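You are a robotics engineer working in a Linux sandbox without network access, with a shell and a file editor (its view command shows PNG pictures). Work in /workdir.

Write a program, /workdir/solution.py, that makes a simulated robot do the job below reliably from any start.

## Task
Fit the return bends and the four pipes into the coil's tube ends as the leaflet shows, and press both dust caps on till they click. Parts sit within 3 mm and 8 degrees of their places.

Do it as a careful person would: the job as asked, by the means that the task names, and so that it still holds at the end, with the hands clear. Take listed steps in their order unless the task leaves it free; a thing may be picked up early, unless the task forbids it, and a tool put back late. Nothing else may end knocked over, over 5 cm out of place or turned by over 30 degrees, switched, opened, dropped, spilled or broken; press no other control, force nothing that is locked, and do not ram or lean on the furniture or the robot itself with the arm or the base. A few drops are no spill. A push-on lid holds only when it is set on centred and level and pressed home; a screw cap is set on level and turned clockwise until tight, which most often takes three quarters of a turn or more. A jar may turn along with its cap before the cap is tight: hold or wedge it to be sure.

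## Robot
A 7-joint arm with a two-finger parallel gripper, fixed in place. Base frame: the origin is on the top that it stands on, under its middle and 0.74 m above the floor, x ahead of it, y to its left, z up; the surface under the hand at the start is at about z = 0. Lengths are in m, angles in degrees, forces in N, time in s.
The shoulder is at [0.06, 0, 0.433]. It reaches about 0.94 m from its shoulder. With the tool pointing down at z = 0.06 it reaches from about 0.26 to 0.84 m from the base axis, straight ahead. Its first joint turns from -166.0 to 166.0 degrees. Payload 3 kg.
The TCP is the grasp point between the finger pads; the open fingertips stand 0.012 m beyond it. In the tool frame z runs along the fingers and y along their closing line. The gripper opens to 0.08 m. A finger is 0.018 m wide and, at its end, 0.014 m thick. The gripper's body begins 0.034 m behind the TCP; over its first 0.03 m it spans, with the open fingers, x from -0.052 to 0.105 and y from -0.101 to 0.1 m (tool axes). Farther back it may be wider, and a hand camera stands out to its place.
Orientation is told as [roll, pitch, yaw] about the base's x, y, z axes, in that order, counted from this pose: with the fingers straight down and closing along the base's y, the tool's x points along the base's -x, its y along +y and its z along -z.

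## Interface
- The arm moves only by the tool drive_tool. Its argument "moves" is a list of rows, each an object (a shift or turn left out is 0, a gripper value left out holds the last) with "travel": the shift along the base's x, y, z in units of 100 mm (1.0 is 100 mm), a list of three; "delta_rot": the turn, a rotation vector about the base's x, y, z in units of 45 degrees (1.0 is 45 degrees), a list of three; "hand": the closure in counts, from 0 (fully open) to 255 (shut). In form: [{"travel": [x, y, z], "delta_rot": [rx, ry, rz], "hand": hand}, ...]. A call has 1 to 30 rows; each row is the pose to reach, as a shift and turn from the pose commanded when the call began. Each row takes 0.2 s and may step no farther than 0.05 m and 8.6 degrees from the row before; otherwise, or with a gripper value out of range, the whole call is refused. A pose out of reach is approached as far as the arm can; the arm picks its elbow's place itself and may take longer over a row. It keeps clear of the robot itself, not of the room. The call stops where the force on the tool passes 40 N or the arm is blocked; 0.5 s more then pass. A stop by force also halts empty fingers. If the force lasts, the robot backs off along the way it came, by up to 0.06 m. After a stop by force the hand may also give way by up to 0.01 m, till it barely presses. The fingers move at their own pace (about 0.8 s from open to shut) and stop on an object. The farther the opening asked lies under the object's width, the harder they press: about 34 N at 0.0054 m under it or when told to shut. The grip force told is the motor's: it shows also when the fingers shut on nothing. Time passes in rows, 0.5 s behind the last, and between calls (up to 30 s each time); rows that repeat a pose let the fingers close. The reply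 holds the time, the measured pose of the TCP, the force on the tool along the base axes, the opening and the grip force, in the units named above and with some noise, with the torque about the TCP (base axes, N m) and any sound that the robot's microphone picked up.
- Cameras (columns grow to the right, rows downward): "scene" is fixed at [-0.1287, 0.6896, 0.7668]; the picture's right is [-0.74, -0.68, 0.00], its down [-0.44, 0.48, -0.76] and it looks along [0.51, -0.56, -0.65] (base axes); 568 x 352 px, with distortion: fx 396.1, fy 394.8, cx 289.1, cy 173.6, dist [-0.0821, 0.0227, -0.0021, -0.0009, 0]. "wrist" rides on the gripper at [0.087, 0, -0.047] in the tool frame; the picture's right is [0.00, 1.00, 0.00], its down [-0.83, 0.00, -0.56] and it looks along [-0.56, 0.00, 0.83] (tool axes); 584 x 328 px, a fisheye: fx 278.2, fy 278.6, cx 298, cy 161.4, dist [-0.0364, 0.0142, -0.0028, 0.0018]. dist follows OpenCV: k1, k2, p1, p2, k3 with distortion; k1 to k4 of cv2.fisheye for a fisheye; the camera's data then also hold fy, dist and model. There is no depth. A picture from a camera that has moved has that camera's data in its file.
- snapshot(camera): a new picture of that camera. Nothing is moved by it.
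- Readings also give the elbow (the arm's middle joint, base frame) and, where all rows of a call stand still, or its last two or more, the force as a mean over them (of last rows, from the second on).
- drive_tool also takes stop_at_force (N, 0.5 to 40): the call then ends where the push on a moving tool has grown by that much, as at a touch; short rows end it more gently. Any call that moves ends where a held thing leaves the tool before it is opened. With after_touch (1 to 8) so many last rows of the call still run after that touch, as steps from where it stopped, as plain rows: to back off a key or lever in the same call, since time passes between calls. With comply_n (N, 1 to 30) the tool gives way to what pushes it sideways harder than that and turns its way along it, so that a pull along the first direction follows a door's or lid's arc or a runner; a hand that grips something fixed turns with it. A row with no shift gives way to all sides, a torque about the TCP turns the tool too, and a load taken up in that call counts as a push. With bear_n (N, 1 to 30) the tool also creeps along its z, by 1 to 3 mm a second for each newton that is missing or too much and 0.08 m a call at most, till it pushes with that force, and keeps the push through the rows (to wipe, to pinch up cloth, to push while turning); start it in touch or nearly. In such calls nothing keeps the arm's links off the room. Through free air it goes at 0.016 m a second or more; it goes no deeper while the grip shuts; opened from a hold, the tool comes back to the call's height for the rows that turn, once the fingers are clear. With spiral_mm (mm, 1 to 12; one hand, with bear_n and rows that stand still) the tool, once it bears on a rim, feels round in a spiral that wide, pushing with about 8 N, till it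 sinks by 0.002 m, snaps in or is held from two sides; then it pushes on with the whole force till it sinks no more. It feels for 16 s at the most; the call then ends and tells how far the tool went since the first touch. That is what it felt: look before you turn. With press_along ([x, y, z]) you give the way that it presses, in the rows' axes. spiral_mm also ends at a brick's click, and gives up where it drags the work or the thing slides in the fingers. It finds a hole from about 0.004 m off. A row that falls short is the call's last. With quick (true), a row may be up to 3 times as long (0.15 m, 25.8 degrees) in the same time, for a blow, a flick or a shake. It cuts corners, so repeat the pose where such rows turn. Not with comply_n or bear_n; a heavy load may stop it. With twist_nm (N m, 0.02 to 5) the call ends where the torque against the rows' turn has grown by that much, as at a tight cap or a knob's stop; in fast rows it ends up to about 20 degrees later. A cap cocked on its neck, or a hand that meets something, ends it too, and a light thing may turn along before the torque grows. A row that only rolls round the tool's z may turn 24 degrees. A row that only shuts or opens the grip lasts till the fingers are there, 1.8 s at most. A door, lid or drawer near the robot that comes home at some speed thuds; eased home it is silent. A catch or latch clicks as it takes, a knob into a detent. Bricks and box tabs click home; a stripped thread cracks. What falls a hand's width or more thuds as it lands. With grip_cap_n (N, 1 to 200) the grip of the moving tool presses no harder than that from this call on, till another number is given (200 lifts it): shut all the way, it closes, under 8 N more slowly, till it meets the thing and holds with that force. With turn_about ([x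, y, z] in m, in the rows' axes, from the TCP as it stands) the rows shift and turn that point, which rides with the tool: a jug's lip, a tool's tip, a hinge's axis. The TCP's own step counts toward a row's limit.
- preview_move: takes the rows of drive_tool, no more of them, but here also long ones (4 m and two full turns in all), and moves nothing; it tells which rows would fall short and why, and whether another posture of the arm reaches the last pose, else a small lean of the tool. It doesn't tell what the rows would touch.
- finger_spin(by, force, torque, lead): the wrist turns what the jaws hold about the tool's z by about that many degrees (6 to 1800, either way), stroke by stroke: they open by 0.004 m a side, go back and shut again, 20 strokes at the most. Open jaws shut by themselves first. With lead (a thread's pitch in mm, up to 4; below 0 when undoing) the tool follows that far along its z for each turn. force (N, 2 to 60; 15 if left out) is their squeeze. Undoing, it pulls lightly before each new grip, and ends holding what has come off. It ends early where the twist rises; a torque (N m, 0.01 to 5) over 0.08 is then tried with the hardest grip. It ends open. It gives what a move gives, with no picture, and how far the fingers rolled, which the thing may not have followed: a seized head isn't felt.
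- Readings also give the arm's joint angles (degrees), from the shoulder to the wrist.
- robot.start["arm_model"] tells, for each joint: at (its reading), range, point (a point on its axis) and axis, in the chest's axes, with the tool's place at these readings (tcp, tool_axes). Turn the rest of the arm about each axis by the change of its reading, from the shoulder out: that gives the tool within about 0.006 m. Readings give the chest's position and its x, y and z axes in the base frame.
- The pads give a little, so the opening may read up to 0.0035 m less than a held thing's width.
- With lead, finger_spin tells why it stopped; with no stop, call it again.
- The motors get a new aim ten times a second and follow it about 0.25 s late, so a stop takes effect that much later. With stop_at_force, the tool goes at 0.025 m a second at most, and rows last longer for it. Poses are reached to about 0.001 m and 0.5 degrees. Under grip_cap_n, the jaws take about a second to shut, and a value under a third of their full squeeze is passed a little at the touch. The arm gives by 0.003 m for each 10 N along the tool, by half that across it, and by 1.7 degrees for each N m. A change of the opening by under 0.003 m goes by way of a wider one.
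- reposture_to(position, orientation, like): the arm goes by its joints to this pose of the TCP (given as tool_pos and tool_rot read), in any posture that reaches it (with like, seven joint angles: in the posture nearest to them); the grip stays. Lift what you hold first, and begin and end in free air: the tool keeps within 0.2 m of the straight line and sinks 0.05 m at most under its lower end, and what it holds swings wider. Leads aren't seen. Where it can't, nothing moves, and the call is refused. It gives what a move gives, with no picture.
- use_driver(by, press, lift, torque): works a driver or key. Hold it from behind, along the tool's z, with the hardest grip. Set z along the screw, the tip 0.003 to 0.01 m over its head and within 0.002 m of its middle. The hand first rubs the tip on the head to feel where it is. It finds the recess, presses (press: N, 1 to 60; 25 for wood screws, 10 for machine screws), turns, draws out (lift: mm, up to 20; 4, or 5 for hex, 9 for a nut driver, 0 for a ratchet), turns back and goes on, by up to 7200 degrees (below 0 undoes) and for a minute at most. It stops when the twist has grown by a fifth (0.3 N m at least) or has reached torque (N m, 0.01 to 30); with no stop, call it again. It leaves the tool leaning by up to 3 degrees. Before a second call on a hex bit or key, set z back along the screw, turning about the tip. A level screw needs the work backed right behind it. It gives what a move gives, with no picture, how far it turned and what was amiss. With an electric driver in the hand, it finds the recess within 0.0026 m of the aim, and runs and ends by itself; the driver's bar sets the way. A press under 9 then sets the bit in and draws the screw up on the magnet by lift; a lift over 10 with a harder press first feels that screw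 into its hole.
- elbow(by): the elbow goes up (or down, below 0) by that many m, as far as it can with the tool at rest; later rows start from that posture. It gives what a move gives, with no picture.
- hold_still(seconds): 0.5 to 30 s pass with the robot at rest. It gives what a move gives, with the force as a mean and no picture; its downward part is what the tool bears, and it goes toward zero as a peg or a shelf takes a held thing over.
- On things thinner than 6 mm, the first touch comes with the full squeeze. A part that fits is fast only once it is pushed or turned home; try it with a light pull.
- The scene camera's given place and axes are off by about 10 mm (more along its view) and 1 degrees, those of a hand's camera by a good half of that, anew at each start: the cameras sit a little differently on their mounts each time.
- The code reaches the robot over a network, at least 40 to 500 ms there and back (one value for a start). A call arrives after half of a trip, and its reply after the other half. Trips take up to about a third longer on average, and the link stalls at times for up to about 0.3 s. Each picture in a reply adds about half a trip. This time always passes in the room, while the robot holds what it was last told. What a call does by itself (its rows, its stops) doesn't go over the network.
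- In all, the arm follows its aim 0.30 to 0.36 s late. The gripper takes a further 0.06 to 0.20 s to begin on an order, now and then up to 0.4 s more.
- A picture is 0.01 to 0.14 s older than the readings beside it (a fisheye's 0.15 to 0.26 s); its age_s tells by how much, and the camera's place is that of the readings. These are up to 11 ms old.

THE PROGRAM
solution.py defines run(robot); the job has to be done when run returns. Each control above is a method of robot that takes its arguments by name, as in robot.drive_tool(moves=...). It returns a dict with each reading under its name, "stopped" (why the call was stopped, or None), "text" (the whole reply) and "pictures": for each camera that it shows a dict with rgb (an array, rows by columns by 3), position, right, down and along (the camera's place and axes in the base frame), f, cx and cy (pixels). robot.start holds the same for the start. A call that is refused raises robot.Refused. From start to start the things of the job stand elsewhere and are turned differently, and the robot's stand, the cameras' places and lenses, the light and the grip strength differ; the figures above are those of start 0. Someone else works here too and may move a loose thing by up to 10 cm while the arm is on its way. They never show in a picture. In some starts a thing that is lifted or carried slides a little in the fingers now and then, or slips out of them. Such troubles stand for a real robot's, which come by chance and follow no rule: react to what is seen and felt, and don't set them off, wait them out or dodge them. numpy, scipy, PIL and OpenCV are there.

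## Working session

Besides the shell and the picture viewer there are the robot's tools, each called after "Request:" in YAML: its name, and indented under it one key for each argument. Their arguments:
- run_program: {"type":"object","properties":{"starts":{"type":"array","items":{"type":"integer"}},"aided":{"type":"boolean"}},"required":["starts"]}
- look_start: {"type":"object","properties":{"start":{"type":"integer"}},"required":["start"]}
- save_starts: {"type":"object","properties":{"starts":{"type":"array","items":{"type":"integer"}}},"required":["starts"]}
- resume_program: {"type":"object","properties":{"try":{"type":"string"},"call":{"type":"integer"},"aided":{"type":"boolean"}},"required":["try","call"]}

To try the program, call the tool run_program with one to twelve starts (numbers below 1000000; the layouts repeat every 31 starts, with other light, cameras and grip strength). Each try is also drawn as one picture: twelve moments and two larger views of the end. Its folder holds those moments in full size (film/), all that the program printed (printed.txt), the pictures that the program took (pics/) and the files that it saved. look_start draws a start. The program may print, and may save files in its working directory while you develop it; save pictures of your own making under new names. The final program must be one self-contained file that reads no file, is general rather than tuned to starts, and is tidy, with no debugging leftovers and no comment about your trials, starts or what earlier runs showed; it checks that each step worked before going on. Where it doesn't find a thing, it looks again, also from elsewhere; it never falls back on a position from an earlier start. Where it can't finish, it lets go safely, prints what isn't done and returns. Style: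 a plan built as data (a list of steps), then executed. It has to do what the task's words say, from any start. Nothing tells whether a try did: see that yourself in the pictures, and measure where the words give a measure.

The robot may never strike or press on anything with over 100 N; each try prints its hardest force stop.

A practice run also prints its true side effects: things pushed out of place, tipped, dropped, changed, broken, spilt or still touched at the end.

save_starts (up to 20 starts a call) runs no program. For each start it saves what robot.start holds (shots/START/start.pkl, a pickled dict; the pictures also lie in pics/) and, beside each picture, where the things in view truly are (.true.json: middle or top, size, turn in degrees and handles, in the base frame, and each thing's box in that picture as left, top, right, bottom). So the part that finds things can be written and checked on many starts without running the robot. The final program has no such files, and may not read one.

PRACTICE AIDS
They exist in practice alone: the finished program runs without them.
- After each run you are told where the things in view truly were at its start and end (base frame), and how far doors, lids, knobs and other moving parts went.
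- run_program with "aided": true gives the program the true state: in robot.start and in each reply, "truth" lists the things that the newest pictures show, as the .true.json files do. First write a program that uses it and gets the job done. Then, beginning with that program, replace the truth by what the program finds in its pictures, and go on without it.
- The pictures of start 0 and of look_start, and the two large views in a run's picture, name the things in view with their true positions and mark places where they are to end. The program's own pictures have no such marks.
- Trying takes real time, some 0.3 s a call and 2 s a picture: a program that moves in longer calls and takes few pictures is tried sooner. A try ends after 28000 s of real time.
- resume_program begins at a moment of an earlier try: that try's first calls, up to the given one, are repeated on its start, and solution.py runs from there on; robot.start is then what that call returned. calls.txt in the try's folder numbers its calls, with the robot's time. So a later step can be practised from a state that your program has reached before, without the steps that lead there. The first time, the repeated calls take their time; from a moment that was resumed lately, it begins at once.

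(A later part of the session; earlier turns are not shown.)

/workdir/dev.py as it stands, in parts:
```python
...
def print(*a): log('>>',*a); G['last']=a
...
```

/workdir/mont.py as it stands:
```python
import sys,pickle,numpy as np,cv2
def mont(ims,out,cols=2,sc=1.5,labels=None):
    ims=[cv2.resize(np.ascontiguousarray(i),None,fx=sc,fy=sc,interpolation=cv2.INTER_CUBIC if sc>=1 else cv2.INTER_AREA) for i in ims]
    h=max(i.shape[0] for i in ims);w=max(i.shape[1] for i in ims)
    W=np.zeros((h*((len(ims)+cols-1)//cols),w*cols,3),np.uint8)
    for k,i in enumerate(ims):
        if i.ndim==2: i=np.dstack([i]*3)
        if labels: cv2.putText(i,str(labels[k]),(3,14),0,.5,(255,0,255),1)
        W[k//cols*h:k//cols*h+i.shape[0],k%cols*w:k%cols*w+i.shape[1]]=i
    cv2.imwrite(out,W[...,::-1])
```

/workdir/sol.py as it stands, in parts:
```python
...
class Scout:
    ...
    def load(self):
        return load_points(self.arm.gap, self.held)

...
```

Request:
run_program:
  starts: [116,117,118,119,120,121,122,123,124,107,109,112]
  aided: false

```text
start 116: the program ran to its end; ended at 924 s after 548 calls; force stops 0; side effects: none; picture: runs/036_start116/film.png
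truly, at the start (base frame, m): thin inlet pipe middle [0.156, 0.339, 0.044], turned -45.0 degrees; outlet pipe middle [0.191, 0.375, 0.039], turned -45.0 degrees; thin inlet pipe middle [0.693, -0.198, 0.044], turned -45.0 degrees; outlet pipe middle [0.728, -0.163, 0.039], turned -45.0 degrees; return bend middle [0.202, -0.031, 0.022], turned 6.0 degrees; return bend middle [0.471, 0.092, 0.022], turned 59.0 degrees; return bend middle [0.421, 0.129, 0.022], turned -40.0 degrees; return bend middle [0.776, -0.266, 0.022], turned -157.0 degrees; return bend middle [0.424, 0.196, 0.022], turned 132.0 degrees; return bend middle [0.514, 0.061, 0.022], turned -59.0 degrees; return bend middle [0.1, 0.315, 0.022], turned 47.0 degrees; return bend middle [0.602, 0.012, 0.022], turned 53.0 degrees; return bend middle [0.023, 0.39, 0.022], turned 29.0 degrees; return bend middle [0.552, -0.039, 0.027], turned -147.0 degrees; dust cap middle [0.267, 0.002, 0.008], turned -153.0 degrees; dust cap middle [0.674, -0.272, 0.008], turned 64.0 degrees
truly, at the end (base frame, m): thin inlet pipe middle [0.497, -0.092, 0.1], turned -15.0 degrees; outlet pipe middle [0.528, -0.084, 0.095], turned 15.0 degrees; thin inlet pipe middle [0.25, 0.155, 0.1], turned -47.0 degrees; outlet pipe middle [0.281, 0.163, 0.095], turned -45.0 degrees; return bend middle [0.494, -0.05, 0.084], turned -45.0 degrees; return bend middle [0.36, 0.084, 0.084], turned 135.0 degrees; return bend middle [0.314, 0.129, 0.084], turned -45.0 degrees; return bend middle [0.284, 0.121, 0.084], turned 135.0 degrees; return bend middle [0.329, 0.076, 0.084], turned 135.0 degrees; return bend middle [0.464, -0.059, 0.084], turned 135.0 degrees; return bend middle [0.419, -0.013, 0.084], turned -45.0 degrees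; return bend middle [0.449, -0.005, 0.084], turned -45.0 degrees; return bend middle [0.378, 0.047, 0.084], turned 15.0 degrees; return bend middle [0.4, 0.024, 0.084], turned -165.0 degrees; dust cap middle [0.528, -0.084, 0.124], turned -180.0 degrees; dust cap middle [0.281, 0.163, 0.124], turned 64.0 degrees
the return bend slipped out of the fingers
All the parts are in their places, and both caps have clicked.

start 117: the program ran to its end; ended at 1146 s after 556 calls; force stops 0; side effects: none; picture: runs/036_start117/film.png
truly, at the start (base frame, m): thin inlet pipe middle [0.35, 0.73, 0.044], turned -90.0 degrees; outlet pipe middle [0.4, 0.73, 0.039], turned -90.0 degrees; thin inlet pipe middle [0.35, -0.03, 0.044], turned -90.0 degrees; outlet pipe middle [0.4, -0.03, 0.039], turned -90.0 degrees; return bend middle [0.22, 0.401, 0.022], turned 60.0 degrees; return bend middle [0.441, 0.393, 0.022], turned 10.0 degrees; return bend middle [0.385, 0.44, 0.006], turned 20.0 degrees; return bend middle [0.231, 0.32, 0.022], turned -74.0 degrees; return bend middle [0.434, 0.317, 0.022], turned -103.0 degrees; return bend middle [0.447, 0.26, 0.022], turned 165.0 degrees; return bend middle [0.268, 0.781, 0.022], turned -165.0 degrees; return bend middle [0.278, 0.118, 0.027], turned -38.0 degrees; return bend middle [0.182, 0.555, 0.022], turned -166.0 degrees; return bend middle [0.441, 0.196, 0.022], turned -151.0 degrees; dust cap middle [0.265, 0.71, 0.008], turned 25.0 degrees; dust cap middle [0.461, -0.004, 0.008], turned 82.0 degrees
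truly, at the end (base frame, m): thin inlet pipe middle [0.286, 0.183, 0.1], turned -180.0 degrees; outlet pipe middle [0.314, 0.167, 0.095], turned 30.0 degrees; thin inlet pipe middle [0.286, 0.533, 0.1], turned -91.0 degrees; outlet pipe middle [0.313, 0.517, 0.095], turned -31.0 degrees; return bend middle [0.286, 0.421, 0.084], turned 90.0 degrees; return bend middle [0.314, 0.406, 0.084], turned 90.0 degrees; return bend middle [0.286, 0.485, 0.084], turned 90.0 degrees; return bend middle [0.3, 0.334, 0.084], turned 151.0 degrees; return bend middle [0.286, 0.231, 0.084], turned -89.0 degrees; return bend middle [0.314, 0.215, 0.084], turned -90.0 degrees; return bend middle [0.286, 0.295, 0.084], turned 90.0 degrees; return bend middle [0.314, 0.469, 0.084], turned 90.0 degrees; return bend middle [0.3, 0.366, 0.084], turned 149.0 degrees; return bend middle [0.314, 0.279, 0.084], turned -90.0 degrees; dust cap middle [0.314, 0.167, 0.124], turned 53.0 degrees; dust cap middle [0.313, 0.517, 0.124], turned 82.0 degrees
the fingers did not get hold of the return bend
one return bend had to be moved first
All the parts are in their places, and both caps have clicked.

start 118: the program ran to its end; ended at 1147 s after 543 calls; force stops 0; side effects: none; picture: runs/036_start118/film.png
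truly, at the start (base frame, m): thin inlet pipe middle [0.693, 0.198, 0.044], turned -135.0 degrees; outlet pipe middle [0.728, 0.162, 0.039], turned -135.0 degrees; thin inlet pipe middle [0.155, -0.339, 0.044], turned -135.0 degrees; outlet pipe middle [0.191, -0.375, 0.039], turned -135.0 degrees; return bend middle [0.536, -0.078, 0.022], turned 172.0 degrees; return bend middle [0.367, -0.27, 0.022], turned 51.0 degrees; return bend middle [0.601, -0.014, 0.022], turned -26.0 degrees; return bend middle [0.268, -0.241, 0.022], turned 10.0 degrees; return bend middle [0.492, 0.251, 0.022], turned 104.0 degrees; return bend middle [0.31, 0.067, 0.022], turned -93.0 degrees; return bend middle [0.709, 0.263, 0.022], turned 32.0 degrees; return bend middle [0.447, -0.09, 0.022], turned -20.0 degrees; return bend middle [0.517, 0.294, 0.022], turned -43.0 degrees; return bend middle [0.465, -0.157, 0.022], turned -163.0 degrees; dust cap middle [0.753, 0.122, 0.008], turned 7.0 degrees; dust cap middle [0.068, -0.222, 0.008], turned 162.0 degrees
truly, at the end (base frame, m): thin inlet pipe middle [0.261, -0.144, 0.1], turned -105.0 degrees; outlet pipe middle [0.517, 0.073, 0.095], turned -75.0 degrees; thin inlet pipe middle [0.508, 0.103, 0.1], turned -75.0 degrees; outlet pipe middle [0.269, -0.174, 0.095], turned -136.0 degrees; return bend middle [0.378, -0.047, 0.084], turned 105.0 degrees; return bend middle [0.475, 0.07, 0.084], turned -135.0 degrees; return bend middle [0.348, -0.096, 0.084], turned 45.0 degrees; return bend middle [0.295, -0.11, 0.084], turned 45.0 degrees; return bend middle [0.438, -0.006, 0.084], turned 45.0 degrees; return bend middle [0.4, -0.024, 0.084], turned -75.0 degrees; return bend middle [0.34, -0.065, 0.084], turned 45.0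 degrees; return bend middle [0.303, -0.14, 0.084], turned 45.0 degrees; return bend middle [0.483, 0.039, 0.084], turned -135.0 degrees; return bend middle [0.43, 0.025, 0.084], turned 45.0 degrees; dust cap middle [0.517, 0.073, 0.124], turned 5.0 degrees; dust cap middle [0.269, -0.174, 0.124], turned -148.0 degrees
All the parts are in their places, and both caps have clicked.

start 119: the program ran to its end; ended at 1196 s after 664 calls; force stops 0; side effects: none; picture: runs/036_start119/film.png
truly, at the start (base frame, m): thin inlet pipe middle [0.35, 0.73, 0.044], turned -90.0 degrees; outlet pipe middle [0.4, 0.73, 0.039], turned -90.0 degrees; thin inlet pipe middle [0.35, -0.03, 0.044], turned -90.0 degrees; outlet pipe middle [0.4, -0.03, 0.039], turned -90.0 degrees; return bend middle [0.163, 0.354, 0.022], turned -162.0 degrees; return bend middle [0.238, 0.297, 0.027], turned 21.0 degrees; return bend middle [0.229, 0.75, 0.022], turned -4.0 degrees; return bend middle [0.188, 0.008, 0.022], turned -91.0 degrees; return bend middle [0.435, 0.498, 0.022], turned -126.0 degrees; return bend middle [0.4, 0.169, 0.022], turned 30.0 degrees; return bend middle [0.127, 0.463, 0.022], turned 138.0 degrees; return bend middle [0.4, 0.292, 0.022], turned -154.0 degrees; return bend middle [0.434, 0.333, 0.022], turned -9.0 degrees; return bend middle [0.277, -0.14, 0.022], turned 76.0 degrees; dust cap middle [0.13, 0.568, 0.008], turned -10.0 degrees; dust cap middle [0.192, 0.216, 0.008], turned 149.0 degrees
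truly, at the end (base frame, m): thin inlet pipe middle [0.286, 0.183, 0.1], turned 180.0 degrees; outlet pipe middle [0.314, 0.167, 0.095], turned 30.0 degrees; thin inlet pipe middle [0.286, 0.533, 0.1], turned -60.0 degrees; outlet pipe middle [0.314, 0.517, 0.095], turned -30.0 degrees; return bend middle [0.314, 0.406, 0.084], turned -90.0 degrees; return bend middle [0.286, 0.485, 0.084], turned -90.0 degrees; return bend middle [0.286, 0.295, 0.084], turned -90.0 degrees; return bend middle [0.3, 0.334, 0.084], turned -31.0 degrees; return bend middle [0.286, 0.421, 0.084], turned -90.0 degrees; return bend middle [0.314, 0.469, 0.084], turned 90.0 degrees; return bend middle [0.286, 0.231, 0.084], turned 90.0 degrees; return bend middle [0.314, 0.215, 0.084], turned 90.0 degrees; return bend middle [0.314, 0.279, 0.084], turned -90.0 degrees; return bend middle [0.3, 0.366, 0.084], turned 150.0 degrees; dust cap middle [0.314, 0.517, 0.124], turned 20.0 degrees; dust cap middle [0.314, 0.167, 0.124], turned -176.0 degrees
one dust cap had to be moved first
the return bend slipped out of the fingers
one return bend had to be moved first
the dust cap slipped out of the fingers
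one dust cap had to be moved first
All the parts are in their places, and both caps have clicked.

start 120: the program ran to its end; ended at 899 s after 531 calls; force stops 0; side effects: none; picture: runs/036_start120/film.png
truly, at the start (base frame, m): thin inlet pipe middle [0.35, 0.73, 0.044], turned -90.0 degrees; outlet pipe middle [0.4, 0.73, 0.039], turned -90.0 degrees; thin inlet pipe middle [0.35, -0.03, 0.044], turned -90.0 degrees; outlet pipe middle [0.4, -0.03, 0.039], turned -90.0 degrees; return bend middle [0.406, 0.496, 0.022], turned 26.0 degrees; return bend middle [0.242, -0.118, 0.022], turned 84.0 degrees; return bend middle [0.19, 0.3, 0.022], turned 67.0 degrees; return bend middle [0.326, 0.103, 0.026], turned 63.0 degrees; return bend middle [0.149, 0.394, 0.022], turned -162.0 degrees; return bend middle [0.385, 0.296, 0.006], turned 117.0 degrees; return bend middle [0.412, 0.423, 0.022], turned -98.0 degrees; return bend middle [0.428, 0.34, 0.022], turned -79.0 degrees; return bend middle [0.244, 0.765, 0.022], turned 88.0 degrees; return bend middle [0.419, 0.185, 0.022], turned -153.0 degrees; dust cap middle [0.189, 0.574, 0.008], turned 88.0 degrees; dust cap middle [0.417, 0.132, 0.008], turned -125.0 degrees
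truly, at the end (base frame, m): thin inlet pipe middle [0.286, 0.183, 0.1], turned 180.0 degrees; outlet pipe middle [0.314, 0.168, 0.095], turned 30.0 degrees; thin inlet pipe middle [0.286, 0.533, 0.1], turned -90.0 degrees; outlet pipe middle [0.314, 0.517, 0.095], turned -28.0 degrees; return bend middle [0.314, 0.215, 0.084], turned -90.0 degrees; return bend middle [0.3, 0.366, 0.084], turned 151.0 degrees; return bend middle [0.3, 0.334, 0.084], turned -30.0 degrees; return bend middle [0.314, 0.469, 0.084], turned 90.0 degrees; return bend middle [0.286, 0.295, 0.084], turned 90.0 degrees; return bend middle [0.286, 0.485, 0.084], turned 90.0 degrees; return bend middle [0.286, 0.421, 0.084], turned -90.0 degrees; return bend middle [0.286, 0.231, 0.084], turned -90.0 degrees; return bend middle [0.314, 0.279, 0.084], turned 90.0 degrees; return bend middle [0.314, 0.406, 0.084], turned -90.0 degrees; dust cap middle [0.314, 0.168, 0.124], turned 91.0 degrees; dust cap middle [0.314, 0.517, 0.124], turned -34.0 degrees
All the parts are in their places, and both caps have clicked.

start 121: the program ran to its end; ended at 1061 s after 575 calls; force stops 0; side effects: none; picture: runs/036_start121/film.png
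truly, at the start (base frame, m): thin inlet pipe middle [0.728, 0.233, 0.044], turned -135.0 degrees; outlet pipe middle [0.764, 0.198, 0.039], turned -135.0 degrees; thin inlet pipe middle [0.191, -0.304, 0.044], turned -135.0 degrees; outlet pipe middle [0.226, -0.339, 0.039], turned -135.0 degrees; return bend middle [0.363, 0.137, 0.022], turned 150.0 degrees; return bend middle [0.099, -0.286, 0.022], turned 176.0 degrees; return bend middle [0.623, 0.416, 0.022], turned 74.0 degrees; return bend middle [0.455, -0.168, 0.022], turned -146.0 degrees; return bend middle [0.515, -0.094, 0.022], turned 3.0 degrees; return bend middle [0.29, -0.208, 0.022], turned -53.0 degrees; return bend middle [0.572, 0.192, 0.011], turned 146.0 degrees; return bend middle [0.448, -0.112, 0.022], turned -105.0 degrees; return bend middle [0.381, 0.29, 0.022], turned 0.0 degrees; return bend middle [0.265, -0.08, 0.027], turned 87.0 degrees; dust cap middle [0.612, 0.018, 0.008], turned -35.0 degrees; dust cap middle [0.38, -0.259, 0.008], turned -3.0 degrees
truly, at the end (base frame, m): thin inlet pipe middle [0.297, -0.108, 0.1], turned 168.0 degrees; outlet pipe middle [0.305, -0.139, 0.095], turned -75.0 degrees; thin inlet pipe middle [0.544, 0.139, 0.1], turned -75.0 degrees; outlet pipe middle [0.552, 0.108, 0.095], turned -75.0 degrees; return bend middle [0.413, -0.011, 0.084], turned 105.0 degrees; return bend middle [0.383, -0.06, 0.084], turned -135.0 degrees; return bend middle [0.436, 0.011, 0.084], turned 105.0 degrees; return bend middle [0.339, -0.105, 0.084], turned -135.0 degrees; return bend middle [0.518, 0.074, 0.084], turned 45.0 degrees; return bend middle [0.473, 0.03, 0.084], turned 45.0 degrees; return bend middle [0.51, 0.105, 0.084], turned 45.0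 degrees; return bend middle [0.33, -0.075, 0.084], turned -134.0 degrees; return bend middle [0.465, 0.06, 0.084], turned 45.0 degrees; return bend middle [0.375, -0.03, 0.084], turned -135.0 degrees; dust cap middle [0.305, -0.139, 0.124], turned 144.0 degrees; dust cap middle [0.552, 0.108, 0.124], turned -6.0 degrees
the fingers did not get hold of the return bend
one return bend had to be moved first
All the parts are in their places, and both caps have clicked.

start 122: the program ran to its end; ended at 1235 s after 751 calls; force stops 0; side effects: none; picture: runs/036_start122/film.png
truly, at the start (base frame, m): thin inlet pipe middle [0.35, 0.13, 0.044], turned -90.0 degrees; outlet pipe middle [0.4, 0.13, 0.039], turned -90.0 degrees; thin inlet pipe middle [0.35, -0.63, 0.044], turned -90.0 degrees; outlet pipe middle [0.4, -0.63, 0.039], turned -90.0 degrees; return bend middle [0.439, -0.077, 0.022], turned -105.0 degrees; return bend middle [0.414, -0.195, 0.022], turned -105.0 degrees; return bend middle [0.334, 0.173, 0.022], turned 35.0 degrees; return bend middle [0.378, -0.399, 0.006], turned -101.0 degrees; return bend middle [0.27, 0.134, 0.022], turned 149.0 degrees; return bend middle [0.191, -0.519, 0.022], turned 67.0 degrees; return bend middle [0.239, 0.22, 0.022], turned -27.0 degrees; return bend middle [0.436, -0.293, 0.022], turned 82.0 degrees; return bend middle [0.373, -0.243, 0.026], turned 176.0 degrees; return bend middle [0.419, -0.47, 0.022], turned 48.0 degrees; dust cap middle [0.229, 0.011, 0.008], turned 144.0 degrees; dust cap middle [0.411, -0.383, 0.008], turned 139.0 degrees
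truly, at the end (base frame, m): thin inlet pipe middle [0.286, -0.417, 0.1], turned -108.0 degrees; outlet pipe middle [0.314, -0.083, 0.095], turned 30.0 degrees; thin inlet pipe middle [0.286, -0.067, 0.1], turned -90.0 degrees; outlet pipe middle [0.314, -0.433, 0.095], turned -30.0 degrees; return bend middle [0.286, -0.369, 0.084], turned 90.0 degrees; return bend middle [0.286, -0.115, 0.084], turned 90.0 degrees; return bend middle [0.286, -0.179, 0.084], turned -90.0 degrees; return bend middle [0.286, -0.305, 0.084], turned 90.0 degrees; return bend middle [0.314, -0.385, 0.084], turned 90.0 degrees; return bend middle [0.314, -0.322, 0.084], turned 90.0 degrees; return bend middle [0.314, -0.195, 0.084], turned -90.0 degrees; return bend middle [0.314, -0.131, 0.084], turned 90.0 degrees; return bend middle [0.3, -0.266, 0.084], turned 150.0 degrees; return bend middle [0.3, -0.234, 0.084], turned -30.0 degrees; dust cap middle [0.314, -0.433, 0.124], turned -102.0 degrees; dust cap middle [0.314, -0.083, 0.124], turned 144.0 degrees
the return bend does not go down all the way
the return bend does not go down all the way
the outlet pipe slipped out of the fingers
the outlet pipe slipped out of the fingers
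one outlet pipe had to be moved first
All the parts are in their places, and both caps have clicked.

start 123: the program ran to its end; ended at 2287 s after 1283 calls; force stops 0; side effects: none; picture: runs/036_start123/film.png
truly, at the start (base frame, m): thin inlet pipe middle [0.35, 0.63, 0.044], turned -90.0 degrees; outlet pipe middle [0.4, 0.63, 0.039], turned -90.0 degrees; thin inlet pipe middle [0.35, -0.13, 0.044], turned -90.0 degrees; outlet pipe middle [0.4, -0.13, 0.039], turned -90.0 degrees; return bend middle [0.419, 0.422, 0.022], turned -155.0 degrees; return bend middle [0.226, 0.279, 0.006], turned 90.0 degrees; return bend middle [0.377, 0.501, 0.022], turned -22.0 degrees; return bend middle [0.44, -0.255, 0.022], turned -70.0 degrees; return bend middle [0.114, 0.366, 0.022], turned -11.0 degrees; return bend middle [0.42, 0.146, 0.022], turned -117.0 degrees; return bend middle [0.103, 0.509, 0.022], turned 46.0 degrees; return bend middle [0.445, -0.127, 0.022], turned -169.0 degrees; return bend middle [0.089, 0.635, 0.022], turned -86.0 degrees; return bend middle [0.172, -0.036, 0.022], turned 27.0 degrees; dust cap middle [0.232, 0.577, 0.008], turned -66.0 degrees; dust cap middle [0.289, -0.219, 0.008], turned -119.0 degrees
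truly, at the end (base frame, m): thin inlet pipe middle [0.286, 0.083, 0.1], turned 90.0 degrees; outlet pipe middle [0.314, 0.067, 0.095], turned 30.0 degrees; thin inlet pipe middle [0.286, 0.433, 0.1], turned -27.0 degrees; outlet pipe middle [0.314, 0.417, 0.095], turned -30.0 degrees; return bend middle [0.3, 0.234, 0.084], turned 150.0 degrees; return bend middle [0.286, 0.321, 0.084], turned -90.0 degrees; return bend middle [0.314, 0.369, 0.084], turned -90.0 degrees; return bend middle [0.3, 0.266, 0.084], turned 150.0 degrees; return bend middle [0.314, 0.179, 0.084], turned 90.0 degrees; return bend middle [0.286, 0.194, 0.084], turned -90.0 degrees; return bend middle [0.314, 0.306, 0.084], turned 90.0 degrees; return bend middle [0.286, 0.385, 0.084], turned 91.0 degrees; return bend middle [0.286, 0.131, 0.084], turned 90.0 degrees; return bend middle [0.314, 0.115, 0.084], turned -90.0 degrees; dust cap middle [0.314, 0.417, 0.124], turned -66.0 degrees; dust cap middle [0.314, 0.067, 0.124], turned -119.0 degrees
one return bend had to be moved first
the return bend does not go down all the way
the return bend slipped out of the fingers
the return bend does not go down all the way
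the return bend slipped out of the fingers
the back-row bend 1 does not sit right
the return bend does not go down all the way
one return bend had to be moved first
one return bend had to be moved first
the return bend does not go down all the way
one return bend had to be moved first
one return bend had to be moved first
one return bend had to be moved first
the return bend does not go down all the way
the fingers did not get hold of the return bend
the fingers did not get hold of the return bend
the fingers did not get hold of the return bend
one return bend had to be moved first
the return bend does not go down all the way
All the parts are in their places, and both caps have clicked.

start 124: the program ran to its end; ended at 1008 s after 535 calls; force stops 0; side effects: none; picture: runs/036_start124/film.png
truly, at the start (base frame, m): thin inlet pipe middle [0.35, 0.43, 0.044], turned -90.0 degrees; outlet pipe middle [0.4, 0.43, 0.039], turned -90.0 degrees; thin inlet pipe middle [0.35, -0.33, 0.044], turned -90.0 degrees; outlet pipe middle [0.4, -0.33, 0.039], turned -90.0 degrees; return bend middle [0.445, 0.182, 0.022], turned 167.0 degrees; return bend middle [0.248, -0.372, 0.022], turned -41.0 degrees; return bend middle [0.272, 0.425, 0.022], turned 19.0 degrees; return bend middle [0.418, -0.113, 0.022], turned 14.0 degrees; return bend middle [0.186, 0.33, 0.022], turned -67.0 degrees; return bend middle [0.34, -0.427, 0.022], turned 51.0 degrees; return bend middle [0.457, 0.044, 0.022], turned 36.0 degrees; return bend middle [0.469, -0.036, 0.022], turned -138.0 degrees; return bend middle [0.355, 0.139, 0.027], turned 21.0 degrees; return bend middle [0.404, -0.442, 0.022], turned -96.0 degrees; dust cap middle [0.41, 0.259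, 0.008], turned -19.0 degrees; dust cap middle [0.145, -0.193, 0.008], turned 18.0 degrees
truly, at the end (base frame, m): thin inlet pipe middle [0.286, -0.116, 0.1], turned -90.0 degrees; outlet pipe middle [0.314, 0.217, 0.095], turned -31.0 degrees; thin inlet pipe middle [0.286, 0.233, 0.1], turned 90.0 degrees; outlet pipe middle [0.314, -0.132, 0.095], turned -89.0 degrees; return bend middle [0.314, 0.169, 0.084], turned -90.0 degrees; return bend middle [0.286, 0.121, 0.084], turned -90.0 degrees; return bend middle [0.3, 0.066, 0.084], turned -30.0 degrees; return bend middle [0.3, 0.034, 0.084], turned -30.0 degrees; return bend middle [0.286, -0.005, 0.084], turned -90.0 degrees; return bend middle [0.314, 0.106, 0.084], turned 90.0 degrees; return bend middle [0.286, -0.069, 0.084], turned 91.0 degrees; return bend middle [0.314, -0.021, 0.084], turned -90.0 degrees; return bend middle [0.286, 0.185, 0.084], turned 90.0 degrees; return bend middle [0.314, -0.085, 0.084], turned -90.0 degrees; dust cap middle [0.314, 0.217, 0.124], turned -15.0 degrees; dust cap middle [0.314, -0.132, 0.124], turned 24.0 degrees
All the parts are in their places, and both caps have clicked.

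start 107: the program ran to its end; ended at 2723 s after 1305 calls; force stops 177, the hardest at 62 N; side effects: none; picture: runs/036_start107/film.png
truly, at the start (base frame, m): thin inlet pipe middle [0.3, 0.58, 0.044], turned -90.0 degrees; outlet pipe middle [0.35, 0.58, 0.039], turned -90.0 degrees; thin inlet pipe middle [0.3, -0.18, 0.044], turned -90.0 degrees; outlet pipe middle [0.35, -0.18, 0.039], turned -90.0 degrees; return bend middle [0.388, 0.32, 0.022], turned 144.0 degrees; return bend middle [0.201, 0.076, 0.03], turned -73.0 degrees; return bend middle [0.179, 0.275, 0.026], turned 9.0 degrees; return bend middle [0.4, 0.26, 0.022], turned -70.0 degrees; return bend middle [0.357, 0.381, 0.022], turned 61.0 degrees; return bend middle [0.377, 0.087, 0.022], turned -132.0 degrees; return bend middle [0.129, 0.659, 0.022], turned -122.0 degrees; return bend middle [0.212, -0.201, 0.022], turned 145.0 degrees; return bend middle [0.179, 0.408, 0.026], turned -177.0 degrees; return bend middle [0.338, 0.023, 0.006], turned 13.0 degrees; dust cap middle [0.092, 0.519, 0.008], turned 135.0 degrees; dust cap middle [0.392, 0.004, 0.008], turned -162.0 degrees
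truly, at the end (base frame, m): thin inlet pipe middle [0.3, 0.58, 0.044], turned -90.0 degrees; outlet pipe middle [0.35, 0.58, 0.039], turned -90.0 degrees; thin inlet pipe middle [0.3, -0.18, 0.044], turned -90.0 degrees; outlet pipe middle [0.35, -0.18, 0.039], turned -90.0 degrees; return bend middle [0.236, 0.081, 0.084], turned 90.0 degrees; return bend middle [0.25, 0.184, 0.084], turned -30.0 degrees; return bend middle [0.236, 0.144, 0.084], turned -90.0 degrees; return bend middle [0.25, 0.216, 0.084], turned -30.0 degrees; return bend middle [0.264, 0.319, 0.084], turned -90.0 degrees; return bend middle [0.264, 0.065, 0.084], turned -90.0 degrees; return bend middle [0.264, 0.129, 0.084], turned 90.0 degrees; return bend middle [0.264, 0.255, 0.084], turned 90.0 degrees; return bend middle [0.236, 0.272, 0.084], turned -90.0 degrees; dust cap middle [0.092, 0.519, 0.008], turned 135.0 degrees; dust cap middle [0.392, 0.004, 0.008], turned -162.0 degrees; circuit chart middle [0.555, 0.442, 0.133], turned -87.0 degrees
one return bend had to be moved first
the return bend cannot be put there as it is held
the return bend cannot be put there as it is held
the return bend cannot be put there as it is held
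the return bend cannot be put there as it is held
the return bend cannot be put there as it is held
the return bend cannot be put there as it is held
the return bend cannot be put there as it is held
the return bend cannot be put there as it is held
the return bend cannot be put there as it is held
the return bend cannot be put there as it is held
the return bend cannot be put there as it is held
the return bend does not go down all the way
one return bend had to be moved first
one return bend had to be moved first
no return bend is to be had
no return bend is to be had
no return bend is to be had
no return bend is to be had
no return bend is to be had
no return bend is to be had
no return bend is to be had
no return bend is to be had
no return bend is to be had
no return bend is to be had
no return bend is to be had
no return bend is to be had
no return bend is to be had
no return bend is to be had
no return bend is to be had
no return bend is to be had
no return bend is to be had
no return bend is to be had
no return bend is to be had
no return bend is to be had
Not done (no return bend is to be had): fit the front-row bend 4; fit the right outlet pipe; fit the left outlet pipe; fit the right inlet pipe; fit the left inlet pipe; check the bends and the pipes; press on the right dust cap; press on the left dust cap; check the piped coil

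start 109: the program ran to its end; ended at 2807 s after 1547 calls; force stops 0; side effects: none; picture: runs/036_start109/film.png
truly, at the start (base frame, m): thin inlet pipe middle [0.622, 0.127, 0.044], turned -135.0 degrees; outlet pipe middle [0.658, 0.092, 0.039], turned -135.0 degrees; thin inlet pipe middle [0.085, -0.41, 0.044], turned -135.0 degrees; outlet pipe middle [0.12, -0.446, 0.039], turned -135.0 degrees; return bend middle [0.26, 0.136, 0.022], turned 118.0 degrees; return bend middle [0.175, -0.31, 0.022], turned 120.0 degrees; return bend middle [0.426, 0.175, 0.022], turned 135.0 degrees; return bend middle [0.113, -0.543, 0.022], turned 57.0 degrees; return bend middle [0.373, 0.038, 0.027], turned -44.0 degrees; return bend middle [0.323, -0.272, 0.022], turned -116.0 degrees; return bend middle [0.734, 0.125, 0.022], turned 3.0 degrees; return bend middle [0.255, -0.32, 0.022], turned 54.0 degrees; return bend middle [0.49, -0.079, 0.022], turned -104.0 degrees; dust cap middle [0.532, 0.253, 0.008], turned -15.0 degrees; dust cap middle [0.047, -0.462, 0.008], turned 11.0 degrees; leaflet middle [0.357, -0.488, 0.133], turned -133.0 degrees
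truly, at the end (base frame, m): thin inlet pipe middle [0.191, -0.214, 0.1], turned 45.0 degrees; outlet pipe middle [-0.029, -0.476, 0.009], turned 38.0 degrees; thin inlet pipe middle [0.437, 0.033, 0.1], turned -136.0 degrees; outlet pipe middle [0.446, 0.002, 0.095], turned -75.0 degrees; return bend middle [0.224, -0.181, 0.084], turned 45.0 degrees; return bend middle [0.412, -0.032, 0.084], turned -135.0 degrees; return bend middle [0.269, -0.136, 0.084], turned -134.0 degrees; return bend middle [0.359, -0.046, 0.084], turned 45.0 degrees; return bend middle [0.367, -0.077, 0.084], turned 45.0 degrees; return bend middle [0.329, -0.095, 0.084], turned -75.0 degrees; return bend middle [0.277, -0.166, 0.084], turned -135.0 degrees; return bend middle [0.233, -0.211, 0.084], turned 45.0 degrees; return bend middle [0.307, -0.117, 0.084], turned -75.0 degrees; return bend middle [0.404, -0.001, 0.084], turned -135.0 degrees; dust cap middle [-0.049, -0.456, 0.011], turned 57.0 degrees; dust cap middle [0.446, 0.002, 0.124], turned 9.0 degrees
the right dust cap does not sit right
the right outlet pipe does not sit right
the dust cap is not where it was
no outlet pipe is to be had
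no outlet pipe is to be had
no outlet pipe is to be had
no outlet pipe is to be had
no outlet pipe is to be had
no outlet pipe is to be had
no outlet pipe is to be had
no outlet pipe is to be had
no outlet pipe is to be had
one outlet pipe had to be pushed into the open
the right dust cap does not sit right
the right outlet pipe does not sit right
one dust cap had to be moved first
the dust cap does not go down all the way
the dust cap is not where it was
no dust cap is to be had
the fingers did not get hold of the dust cap
Not done (the fingers did not get hold of the dust cap): check the piped coil

start 112: the program ran to its end; ended at 1011 s after 537 calls; force stops 0; side effects: none; picture: runs/036_start112/film.png
truly, at the start (base frame, m): thin inlet pipe middle [0.693, 0.198, 0.044], turned -135.0 degrees; outlet pipe middle [0.728, 0.162, 0.039], turned -135.0 degrees; thin inlet pipe middle [0.155, -0.339, 0.044], turned -135.0 degrees; outlet pipe middle [0.191, -0.375, 0.039], turned -135.0 degrees; return bend middle [0.464, -0.062, 0.026], turned 146.0 degrees; return bend middle [0.516, -0.096, 0.022], turned 58.0 degrees; return bend middle [0.623, 0.314, 0.022], turned 15.0 degrees; return bend middle [0.193, -0.473, 0.022], turned -172.0 degrees; return bend middle [0.563, 0.265, 0.022], turned -68.0 degrees; return bend middle [0.086, -0.252, 0.022], turned -128.0 degrees; return bend middle [0.352, 0.206, 0.022], turned -68.0 degrees; return bend middle [0.216, -0.009, 0.022], turned 103.0 degrees; return bend middle [0.708, 0.306, 0.022], turned 36.0 degrees; return bend middle [0.4, -0.193, 0.022], turned -163.0 degrees; dust cap middle [0.817, 0.246, 0.008], turned -145.0 degrees; dust cap middle [0.261, -0.033, 0.008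], turned 43.0 degrees
truly, at the end (base frame, m): thin inlet pipe middle [0.261, -0.144, 0.1], turned -164.0 degrees; outlet pipe middle [0.269, -0.174, 0.095], turned -135.0 degrees; thin inlet pipe middle [0.508, 0.103, 0.1], turned -74.0 degrees; outlet pipe middle [0.517, 0.073, 0.095], turned -75.0 degrees; return bend middle [0.348, -0.096, 0.084], turned -135.0 degrees; return bend middle [0.43, 0.025, 0.084], turned 45.0 degrees; return bend middle [0.483, 0.039, 0.084], turned 45.0 degrees; return bend middle [0.303, -0.14, 0.084], turned 45.0 degrees; return bend middle [0.4, -0.024, 0.084], turned -74.0 degrees; return bend middle [0.295, -0.11, 0.084], turned -134.0 degrees; return bend middle [0.34, -0.065, 0.084], turned -135.0 degrees; return bend middle [0.378, -0.047, 0.084], turned 105.0 degrees; return bend middle [0.438, -0.006, 0.084], turned 45.0 degrees; return bend middle [0.475, 0.07, 0.084], turned -136.0 degrees; dust cap middle [0.269, -0.174, 0.124], turned -24.0 degrees; dust cap middle [0.517, 0.073, 0.124], turned 38.0 degrees
All the parts are in their places, and both caps have clicked.
```

```bash
cd /workdir
python3 - <<'EOF'
import itertools
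for s in (107,):
    L=[l.split() for l in open(f'runs/036_start{s}/calls.txt')]
    print([ (l[0],l[1]) for l in L if l[3]=='snapshot'][19:62])
    print([' '.join(l) for l in L if len(l)>4][:5])
L=[l.split() for l in open(f'runs/036_start109/calls.txt')]
print([l[0] for l in L if l[3]=='snapshot'][50:90])
EOF
ls runs/036_start107/film; ls runs/036_start109/pics | grep png | sed 's/_wrist.png//' | sort -n | sed -n 55,85p | tr '\n' ' '
```

```text
[('68', '118.2'), ('73', '133.1'), ('95', '171.2'), ('99', '178.5'), ('103', '183.9'), ('106', '190.6'), ('109', '194.8'), ('112', '200.2'), ('117', '219.4'), ('323', '642.2'), ('327', '649.2'), ('330', '653.5'), ('333', '656.9'), ('337', '661.7'), ('340', '669.4'), ('343', '674.1'), ('346', '678.5'), ('350', '686.0'), ('353', '690.5'), ('356', '696.9'), ('359', '701.4'), ('362', '705.8'), ('367', '716.0'), ('370', '724.5'), ('375', '762.0'), ('394', '794.9'), ('399', '805.6'), ('432', '867.2'), ('435', '872.1'), ('438', '880.1'), ('442', '886.5'), ('445', '890.1'), ('448', '895.2'), ('453', '910.9'), ('475', '951.8'), ('480', '972.0'), ('505', '1013.3'), ('510', '1027.0'), ('535', '1071.9'), ('540', '1081.9'), ('562', '1121.1'), ('566', '1126.4'), ('589', '1165.2')]
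[]
['417', '422', '443', '447', '472', '476', '479', '483', '486', '489', '492', '495', '499', '502', '507', '511', '515', '518', '521', '524', '527', '530', '533', '536', '540', '543', '546', '551', '554', '557', '560', '563', '569', '572', '576', '581', '584', '588', '591', '595']
00_0s.png
01_50s.png
02_137s.png
03_229s.png
04_361s.png
05_696s.png
06_890s.png
07_1218s.png
08_1507s.png
09_1867s.png
10_2565s.png
11_2723s.png
496 500 526 530 533 538 541 544 547 550 554 557 562 567 571 574 577 580 583 586 589 592 596 600 603 608 611 614 617 620 626 
```

View /workdir/runs/036_start107/film.png

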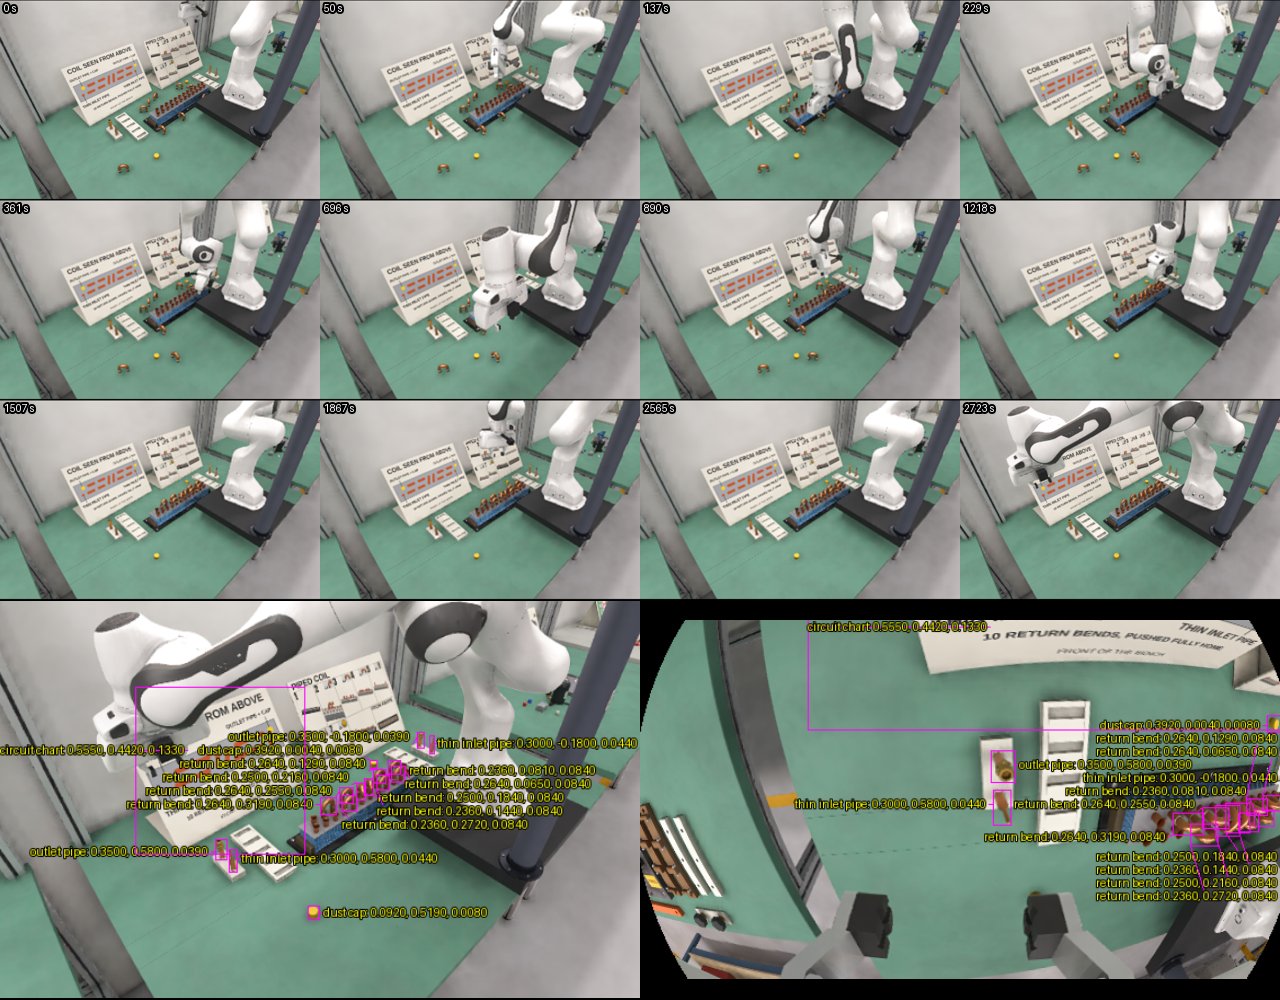

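```bash
cd /workdir; awk '($1>112 && $1<140)||($1>300&&$1<324){printf "%s:%s:%s ", $1,$2,substr($4,1,4)}' runs/036_start107/calls.txt; cp solution.py /tmp/sol036.py
python3 - <<'EOF'
from mont import mont
import cv2,json,numpy as np
ims=[];ids=[472,500,530,533,538,541,544,547,550,554,557,562]
import os
L=[]
for i in sorted(int(f[:-10]) for f in os.listdir('runs/036_start109/pics') if f.endswith('wrist.png')):
    if not 470<=i<=571: continue
    j=json.load(open(f'runs/036_start109/pics/{i}_wrist.json')); im=cv2.imread(f'runs/036_start109/pics/{i}_wrist.png')[...,::-1]
    p=np.array([.1987,-.245,.115])-j['position']; l=np.array([p@j['right'],p@j['down'],p@j['along']])
    th=np.arctan2(np.hypot(*l[:2]),l[2]); uv=l[:2]/np.hypot(*l[:2])*th*j['f']+(j['cx'],j['cy'])
    if 0<uv[0]<584 and 0<uv[1]<328:
        ims.append(cv2.getRectSubPix(np.ascontiguousarray(im),(110,110),tuple(map(float,uv)))); L.append(i)
mont(ims,'pics/m109.png',6,1.8,L)
EOF
cat > solution.py <<'EOF'
def run(robot):
    print(robot.start["text"])
EOF
```

```text
113:215.0:repo 114:217.5:repo 115:217.8:prev 116:219.2:driv 117:219.4:snap 118:223.5:driv 119:224.7:driv 120:225.9:driv 121:228.9:driv 122:230.2:driv 123:231.5:driv 124:233.6:driv 125:235.0:driv 126:238.4:repo 127:239.8:repo 128:241.6:repo 129:242.9:repo 130:244.4:repo 131:247.4:repo 132:249.1:repo 133:251.6:repo 134:253.6:repo 135:255.0:repo 136:256.4:repo 137:257.8:repo 138:259.6:repo 139:261.0:repo 301:597.2:repo 302:607.0:repo 303:609.3:repo 304:611.9:repo 305:612.1:prev 306:614.2:driv 307:615.4:driv 308:616.6:driv 309:618.5:driv 310:619.7:driv 311:620.9:driv 312:623.9:driv 313:625.5:driv 314:627.1:driv 315:628.8:driv 316:630.4:driv 317:632.0:driv 318:633.0:driv 319:634.8:driv 320:638.2:driv 321:640.8:repo 322:642.0:hold 323:642.2:snap 
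```

View /workdir/pics/m109.png

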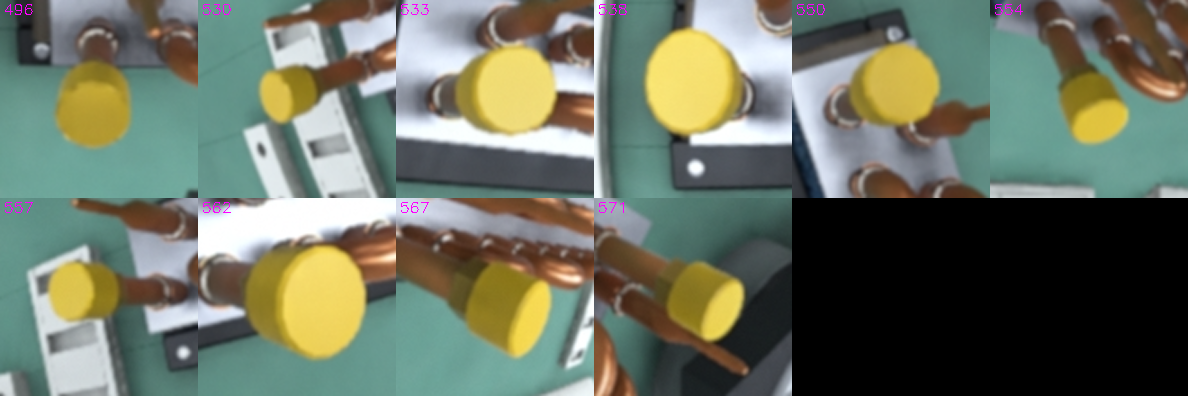

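```bash
cd /workdir
cat > solution.py <<'EOF'
def run(robot):
    s=robot.start
    print({k:s.get(k) for k in ("tool_pos","tool_rot","contact_force","torque","finger_gap","joint angles","stopped")})
    r = robot.snapshot(camera="wrist")
    for t in r.get("truth", []):
        if ("cap" in t["name"] or "outlet" in t["name"]) and t["centre"][2]>.05 or abs(t["centre"][0]-s["tool_pos"][0])+abs(t["centre"][1]-s["tool_pos"][1])<.05: print(t)
EOF
```

```text
(no output)
```

Request:
resume_program:
  try: "036_start109"
  call: 502
  aided: true

```text
start 109: the program ran to its end; ended at 901 s after 1 calls; force stops 0; side effects: none; picture: runs/037_start109/film.png
truly, at the start (base frame, m): thin inlet pipe middle [0.622, 0.127, 0.044], turned -135.0 degrees; outlet pipe middle [0.658, 0.092, 0.039], turned -135.0 degrees; thin inlet pipe middle [0.085, -0.41, 0.044], turned -135.0 degrees; outlet pipe middle [0.12, -0.446, 0.039], turned -135.0 degrees; return bend middle [0.26, 0.136, 0.022], turned 118.0 degrees; return bend middle [0.175, -0.31, 0.022], turned 120.0 degrees; return bend middle [0.426, 0.175, 0.022], turned 135.0 degrees; return bend middle [0.113, -0.543, 0.022], turned 57.0 degrees; return bend middle [0.373, 0.038, 0.027], turned -44.0 degrees; return bend middle [0.323, -0.272, 0.022], turned -116.0 degrees; return bend middle [0.734, 0.125, 0.022], turned 3.0 degrees; return bend middle [0.255, -0.32, 0.022], turned 54.0 degrees; return bend middle [0.49, -0.079, 0.022], turned -104.0 degrees; dust cap middle [0.532, 0.253, 0.008], turned -15.0 degrees; dust cap middle [0.047, -0.462, 0.008], turned 11.0 degrees; leaflet middle [0.357, -0.488, 0.133], turned -133.0 degrees
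truly, at the end (base frame, m): thin inlet pipe middle [0.191, -0.214, 0.1], turned 45.0 degrees; outlet pipe middle [0.199, -0.245, 0.095], turned -135.0 degrees; thin inlet pipe middle [0.438, 0.033, 0.1], turned -135.0 degrees; outlet pipe middle [0.446, 0.002, 0.095], turned -76.0 degrees; return bend middle [0.224, -0.181, 0.084], turned 45.0 degrees; return bend middle [0.412, -0.032, 0.084], turned -135.0 degrees; return bend middle [0.269, -0.136, 0.084], turned -135.0 degrees; return bend middle [0.359, -0.046, 0.084], turned 45.0 degrees; return bend middle [0.367, -0.077, 0.084], turned 45.0 degrees; return bend middle [0.329, -0.095, 0.084], turned -75.0 degrees; return bend middle [0.277, -0.166, 0.084], turned -135.0 degrees; return bend middle [0.233, -0.211, 0.084], turned 45.0 degrees; return bend middle [0.307, -0.117, 0.084], turned -75.0 degrees; return bend middle [0.404, -0.001, 0.084], turned -135.0 degrees; dust cap middle [0.199, -0.245, 0.124], turned -11.0 degrees; dust cap middle [0.446, 0.002, 0.124], turned 9.0 degrees
{'tool_pos': [0.2835, -0.2592, 0.2033], 'tool_rot': [-43.5, 18.9, -78.3], 'contact_force': [-0.4, 0.3, 0.6], 'torque': [-0.01, 0.03, -0.02], 'finger_gap': 0.0388, 'joint angles': [-68.9, 17.6, 30.1, 138.3, -30.9, 73.6, 55.9], 'stopped': None}
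{'name': 'outlet pipe', 'centre': [0.199, -0.245, 0.095], 'size': [0.016, 0.019, 0.067], 'yaw': -135.0, 'tilt': 0, 'foot_top_z': [0.062, 0.129]}
{'name': 'outlet pipe', 'centre': [0.446, 0.002, 0.095], 'size': [0.016, 0.019, 0.067], 'yaw': -76.0, 'tilt': 0, 'foot_top_z': [0.062, 0.129]}
{'name': 'dust cap', 'centre': [0.199, -0.245, 0.124], 'size': [0.022, 0.021, 0.016], 'yaw': -11.0, 'tilt': 0, 'foot_top_z': [0.116, 0.132]}
{'name': 'dust cap', 'centre': [0.446, 0.002, 0.124], 'size': [0.022, 0.021, 0.016], 'yaw': 9.0, 'tilt': 0, 'foot_top_z': [0.116, 0.132]}
```

Request:
resume_program:
  try: "036_start107"
  call: 125
  aided: true

```text
start 107: the program ran to its end; ended at 235 s after 1 calls; force stops 0; side effects: none; picture: runs/038_start107/film.png
truly, at the start (base frame, m): thin inlet pipe middle [0.3, 0.58, 0.044], turned -90.0 degrees; outlet pipe middle [0.35, 0.58, 0.039], turned -90.0 degrees; thin inlet pipe middle [0.3, -0.18, 0.044], turned -90.0 degrees; outlet pipe middle [0.35, -0.18, 0.039], turned -90.0 degrees; return bend middle [0.388, 0.32, 0.022], turned 144.0 degrees; return bend middle [0.201, 0.076, 0.03], turned -73.0 degrees; return bend middle [0.179, 0.275, 0.026], turned 9.0 degrees; return bend middle [0.4, 0.26, 0.022], turned -70.0 degrees; return bend middle [0.357, 0.381, 0.022], turned 61.0 degrees; return bend middle [0.377, 0.087, 0.022], turned -132.0 degrees; return bend middle [0.129, 0.659, 0.022], turned -122.0 degrees; return bend middle [0.212, -0.201, 0.022], turned 145.0 degrees; return bend middle [0.179, 0.408, 0.026], turned -177.0 degrees; return bend middle [0.338, 0.023, 0.006], turned 13.0 degrees; dust cap middle [0.092, 0.519, 0.008], turned 135.0 degrees; dust cap middle [0.392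, 0.004, 0.008], turned -162.0 degrees
truly, at the end (base frame, m): thin inlet pipe middle [0.3, 0.58, 0.044], turned -90.0 degrees; outlet pipe middle [0.35, 0.58, 0.039], turned -90.0 degrees; thin inlet pipe middle [0.3, -0.18, 0.044], turned -90.0 degrees; return bend middle [0.388, 0.32, 0.022], turned 144.0 degrees; return bend middle [0.033, 0.468, 0.022], turned 0.0 degrees; return bend middle [0.4, 0.26, 0.022], turned -70.0 degrees; return bend middle [0.357, 0.381, 0.022], turned 61.0 degrees; return bend middle [0.377, 0.087, 0.022], turned -132.0 degrees; return bend middle [0.129, 0.659, 0.022], turned -122.0 degrees; return bend middle [0.212, -0.201, 0.022], turned 145.0 degrees; return bend middle [0.179, 0.408, 0.026], turned -177.0 degrees; return bend middle [0.338, 0.023, 0.006], turned 13.0 degrees; dust cap middle [0.092, 0.519, 0.008], turned 135.0 degrees; dust cap middle [0.392, 0.004, 0.008], turned -162.0 degrees; leaflet middle [0.547, -0.033, 0.133], turned -88.0 degrees
{'tool_pos': [0.1979, 0.0751, 0.0626], 'tool_rot': [-0.2, -15.0, -175.3], 'contact_force': [-0.6, -0.4, 0.8], 'torque': [-0.01, 0.0, 0.0], 'finger_gap': 0.0002, 'joint angles': [19.6, 34.5, 18.4, 158.3, 121.9, -2.8, 89.7], 'stopped': 'stopped in row 2: the held thing left the tool; the commanded pose is now the measured one'}
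{'name': 'return bend', 'centre': [0.166, 0.065, 0.006], 'size': [0.044, 0.013, 0.044], 'yaw': -43.0, 'tilt': 90, 'foot_top_z': [0.0, 0.013]}
```

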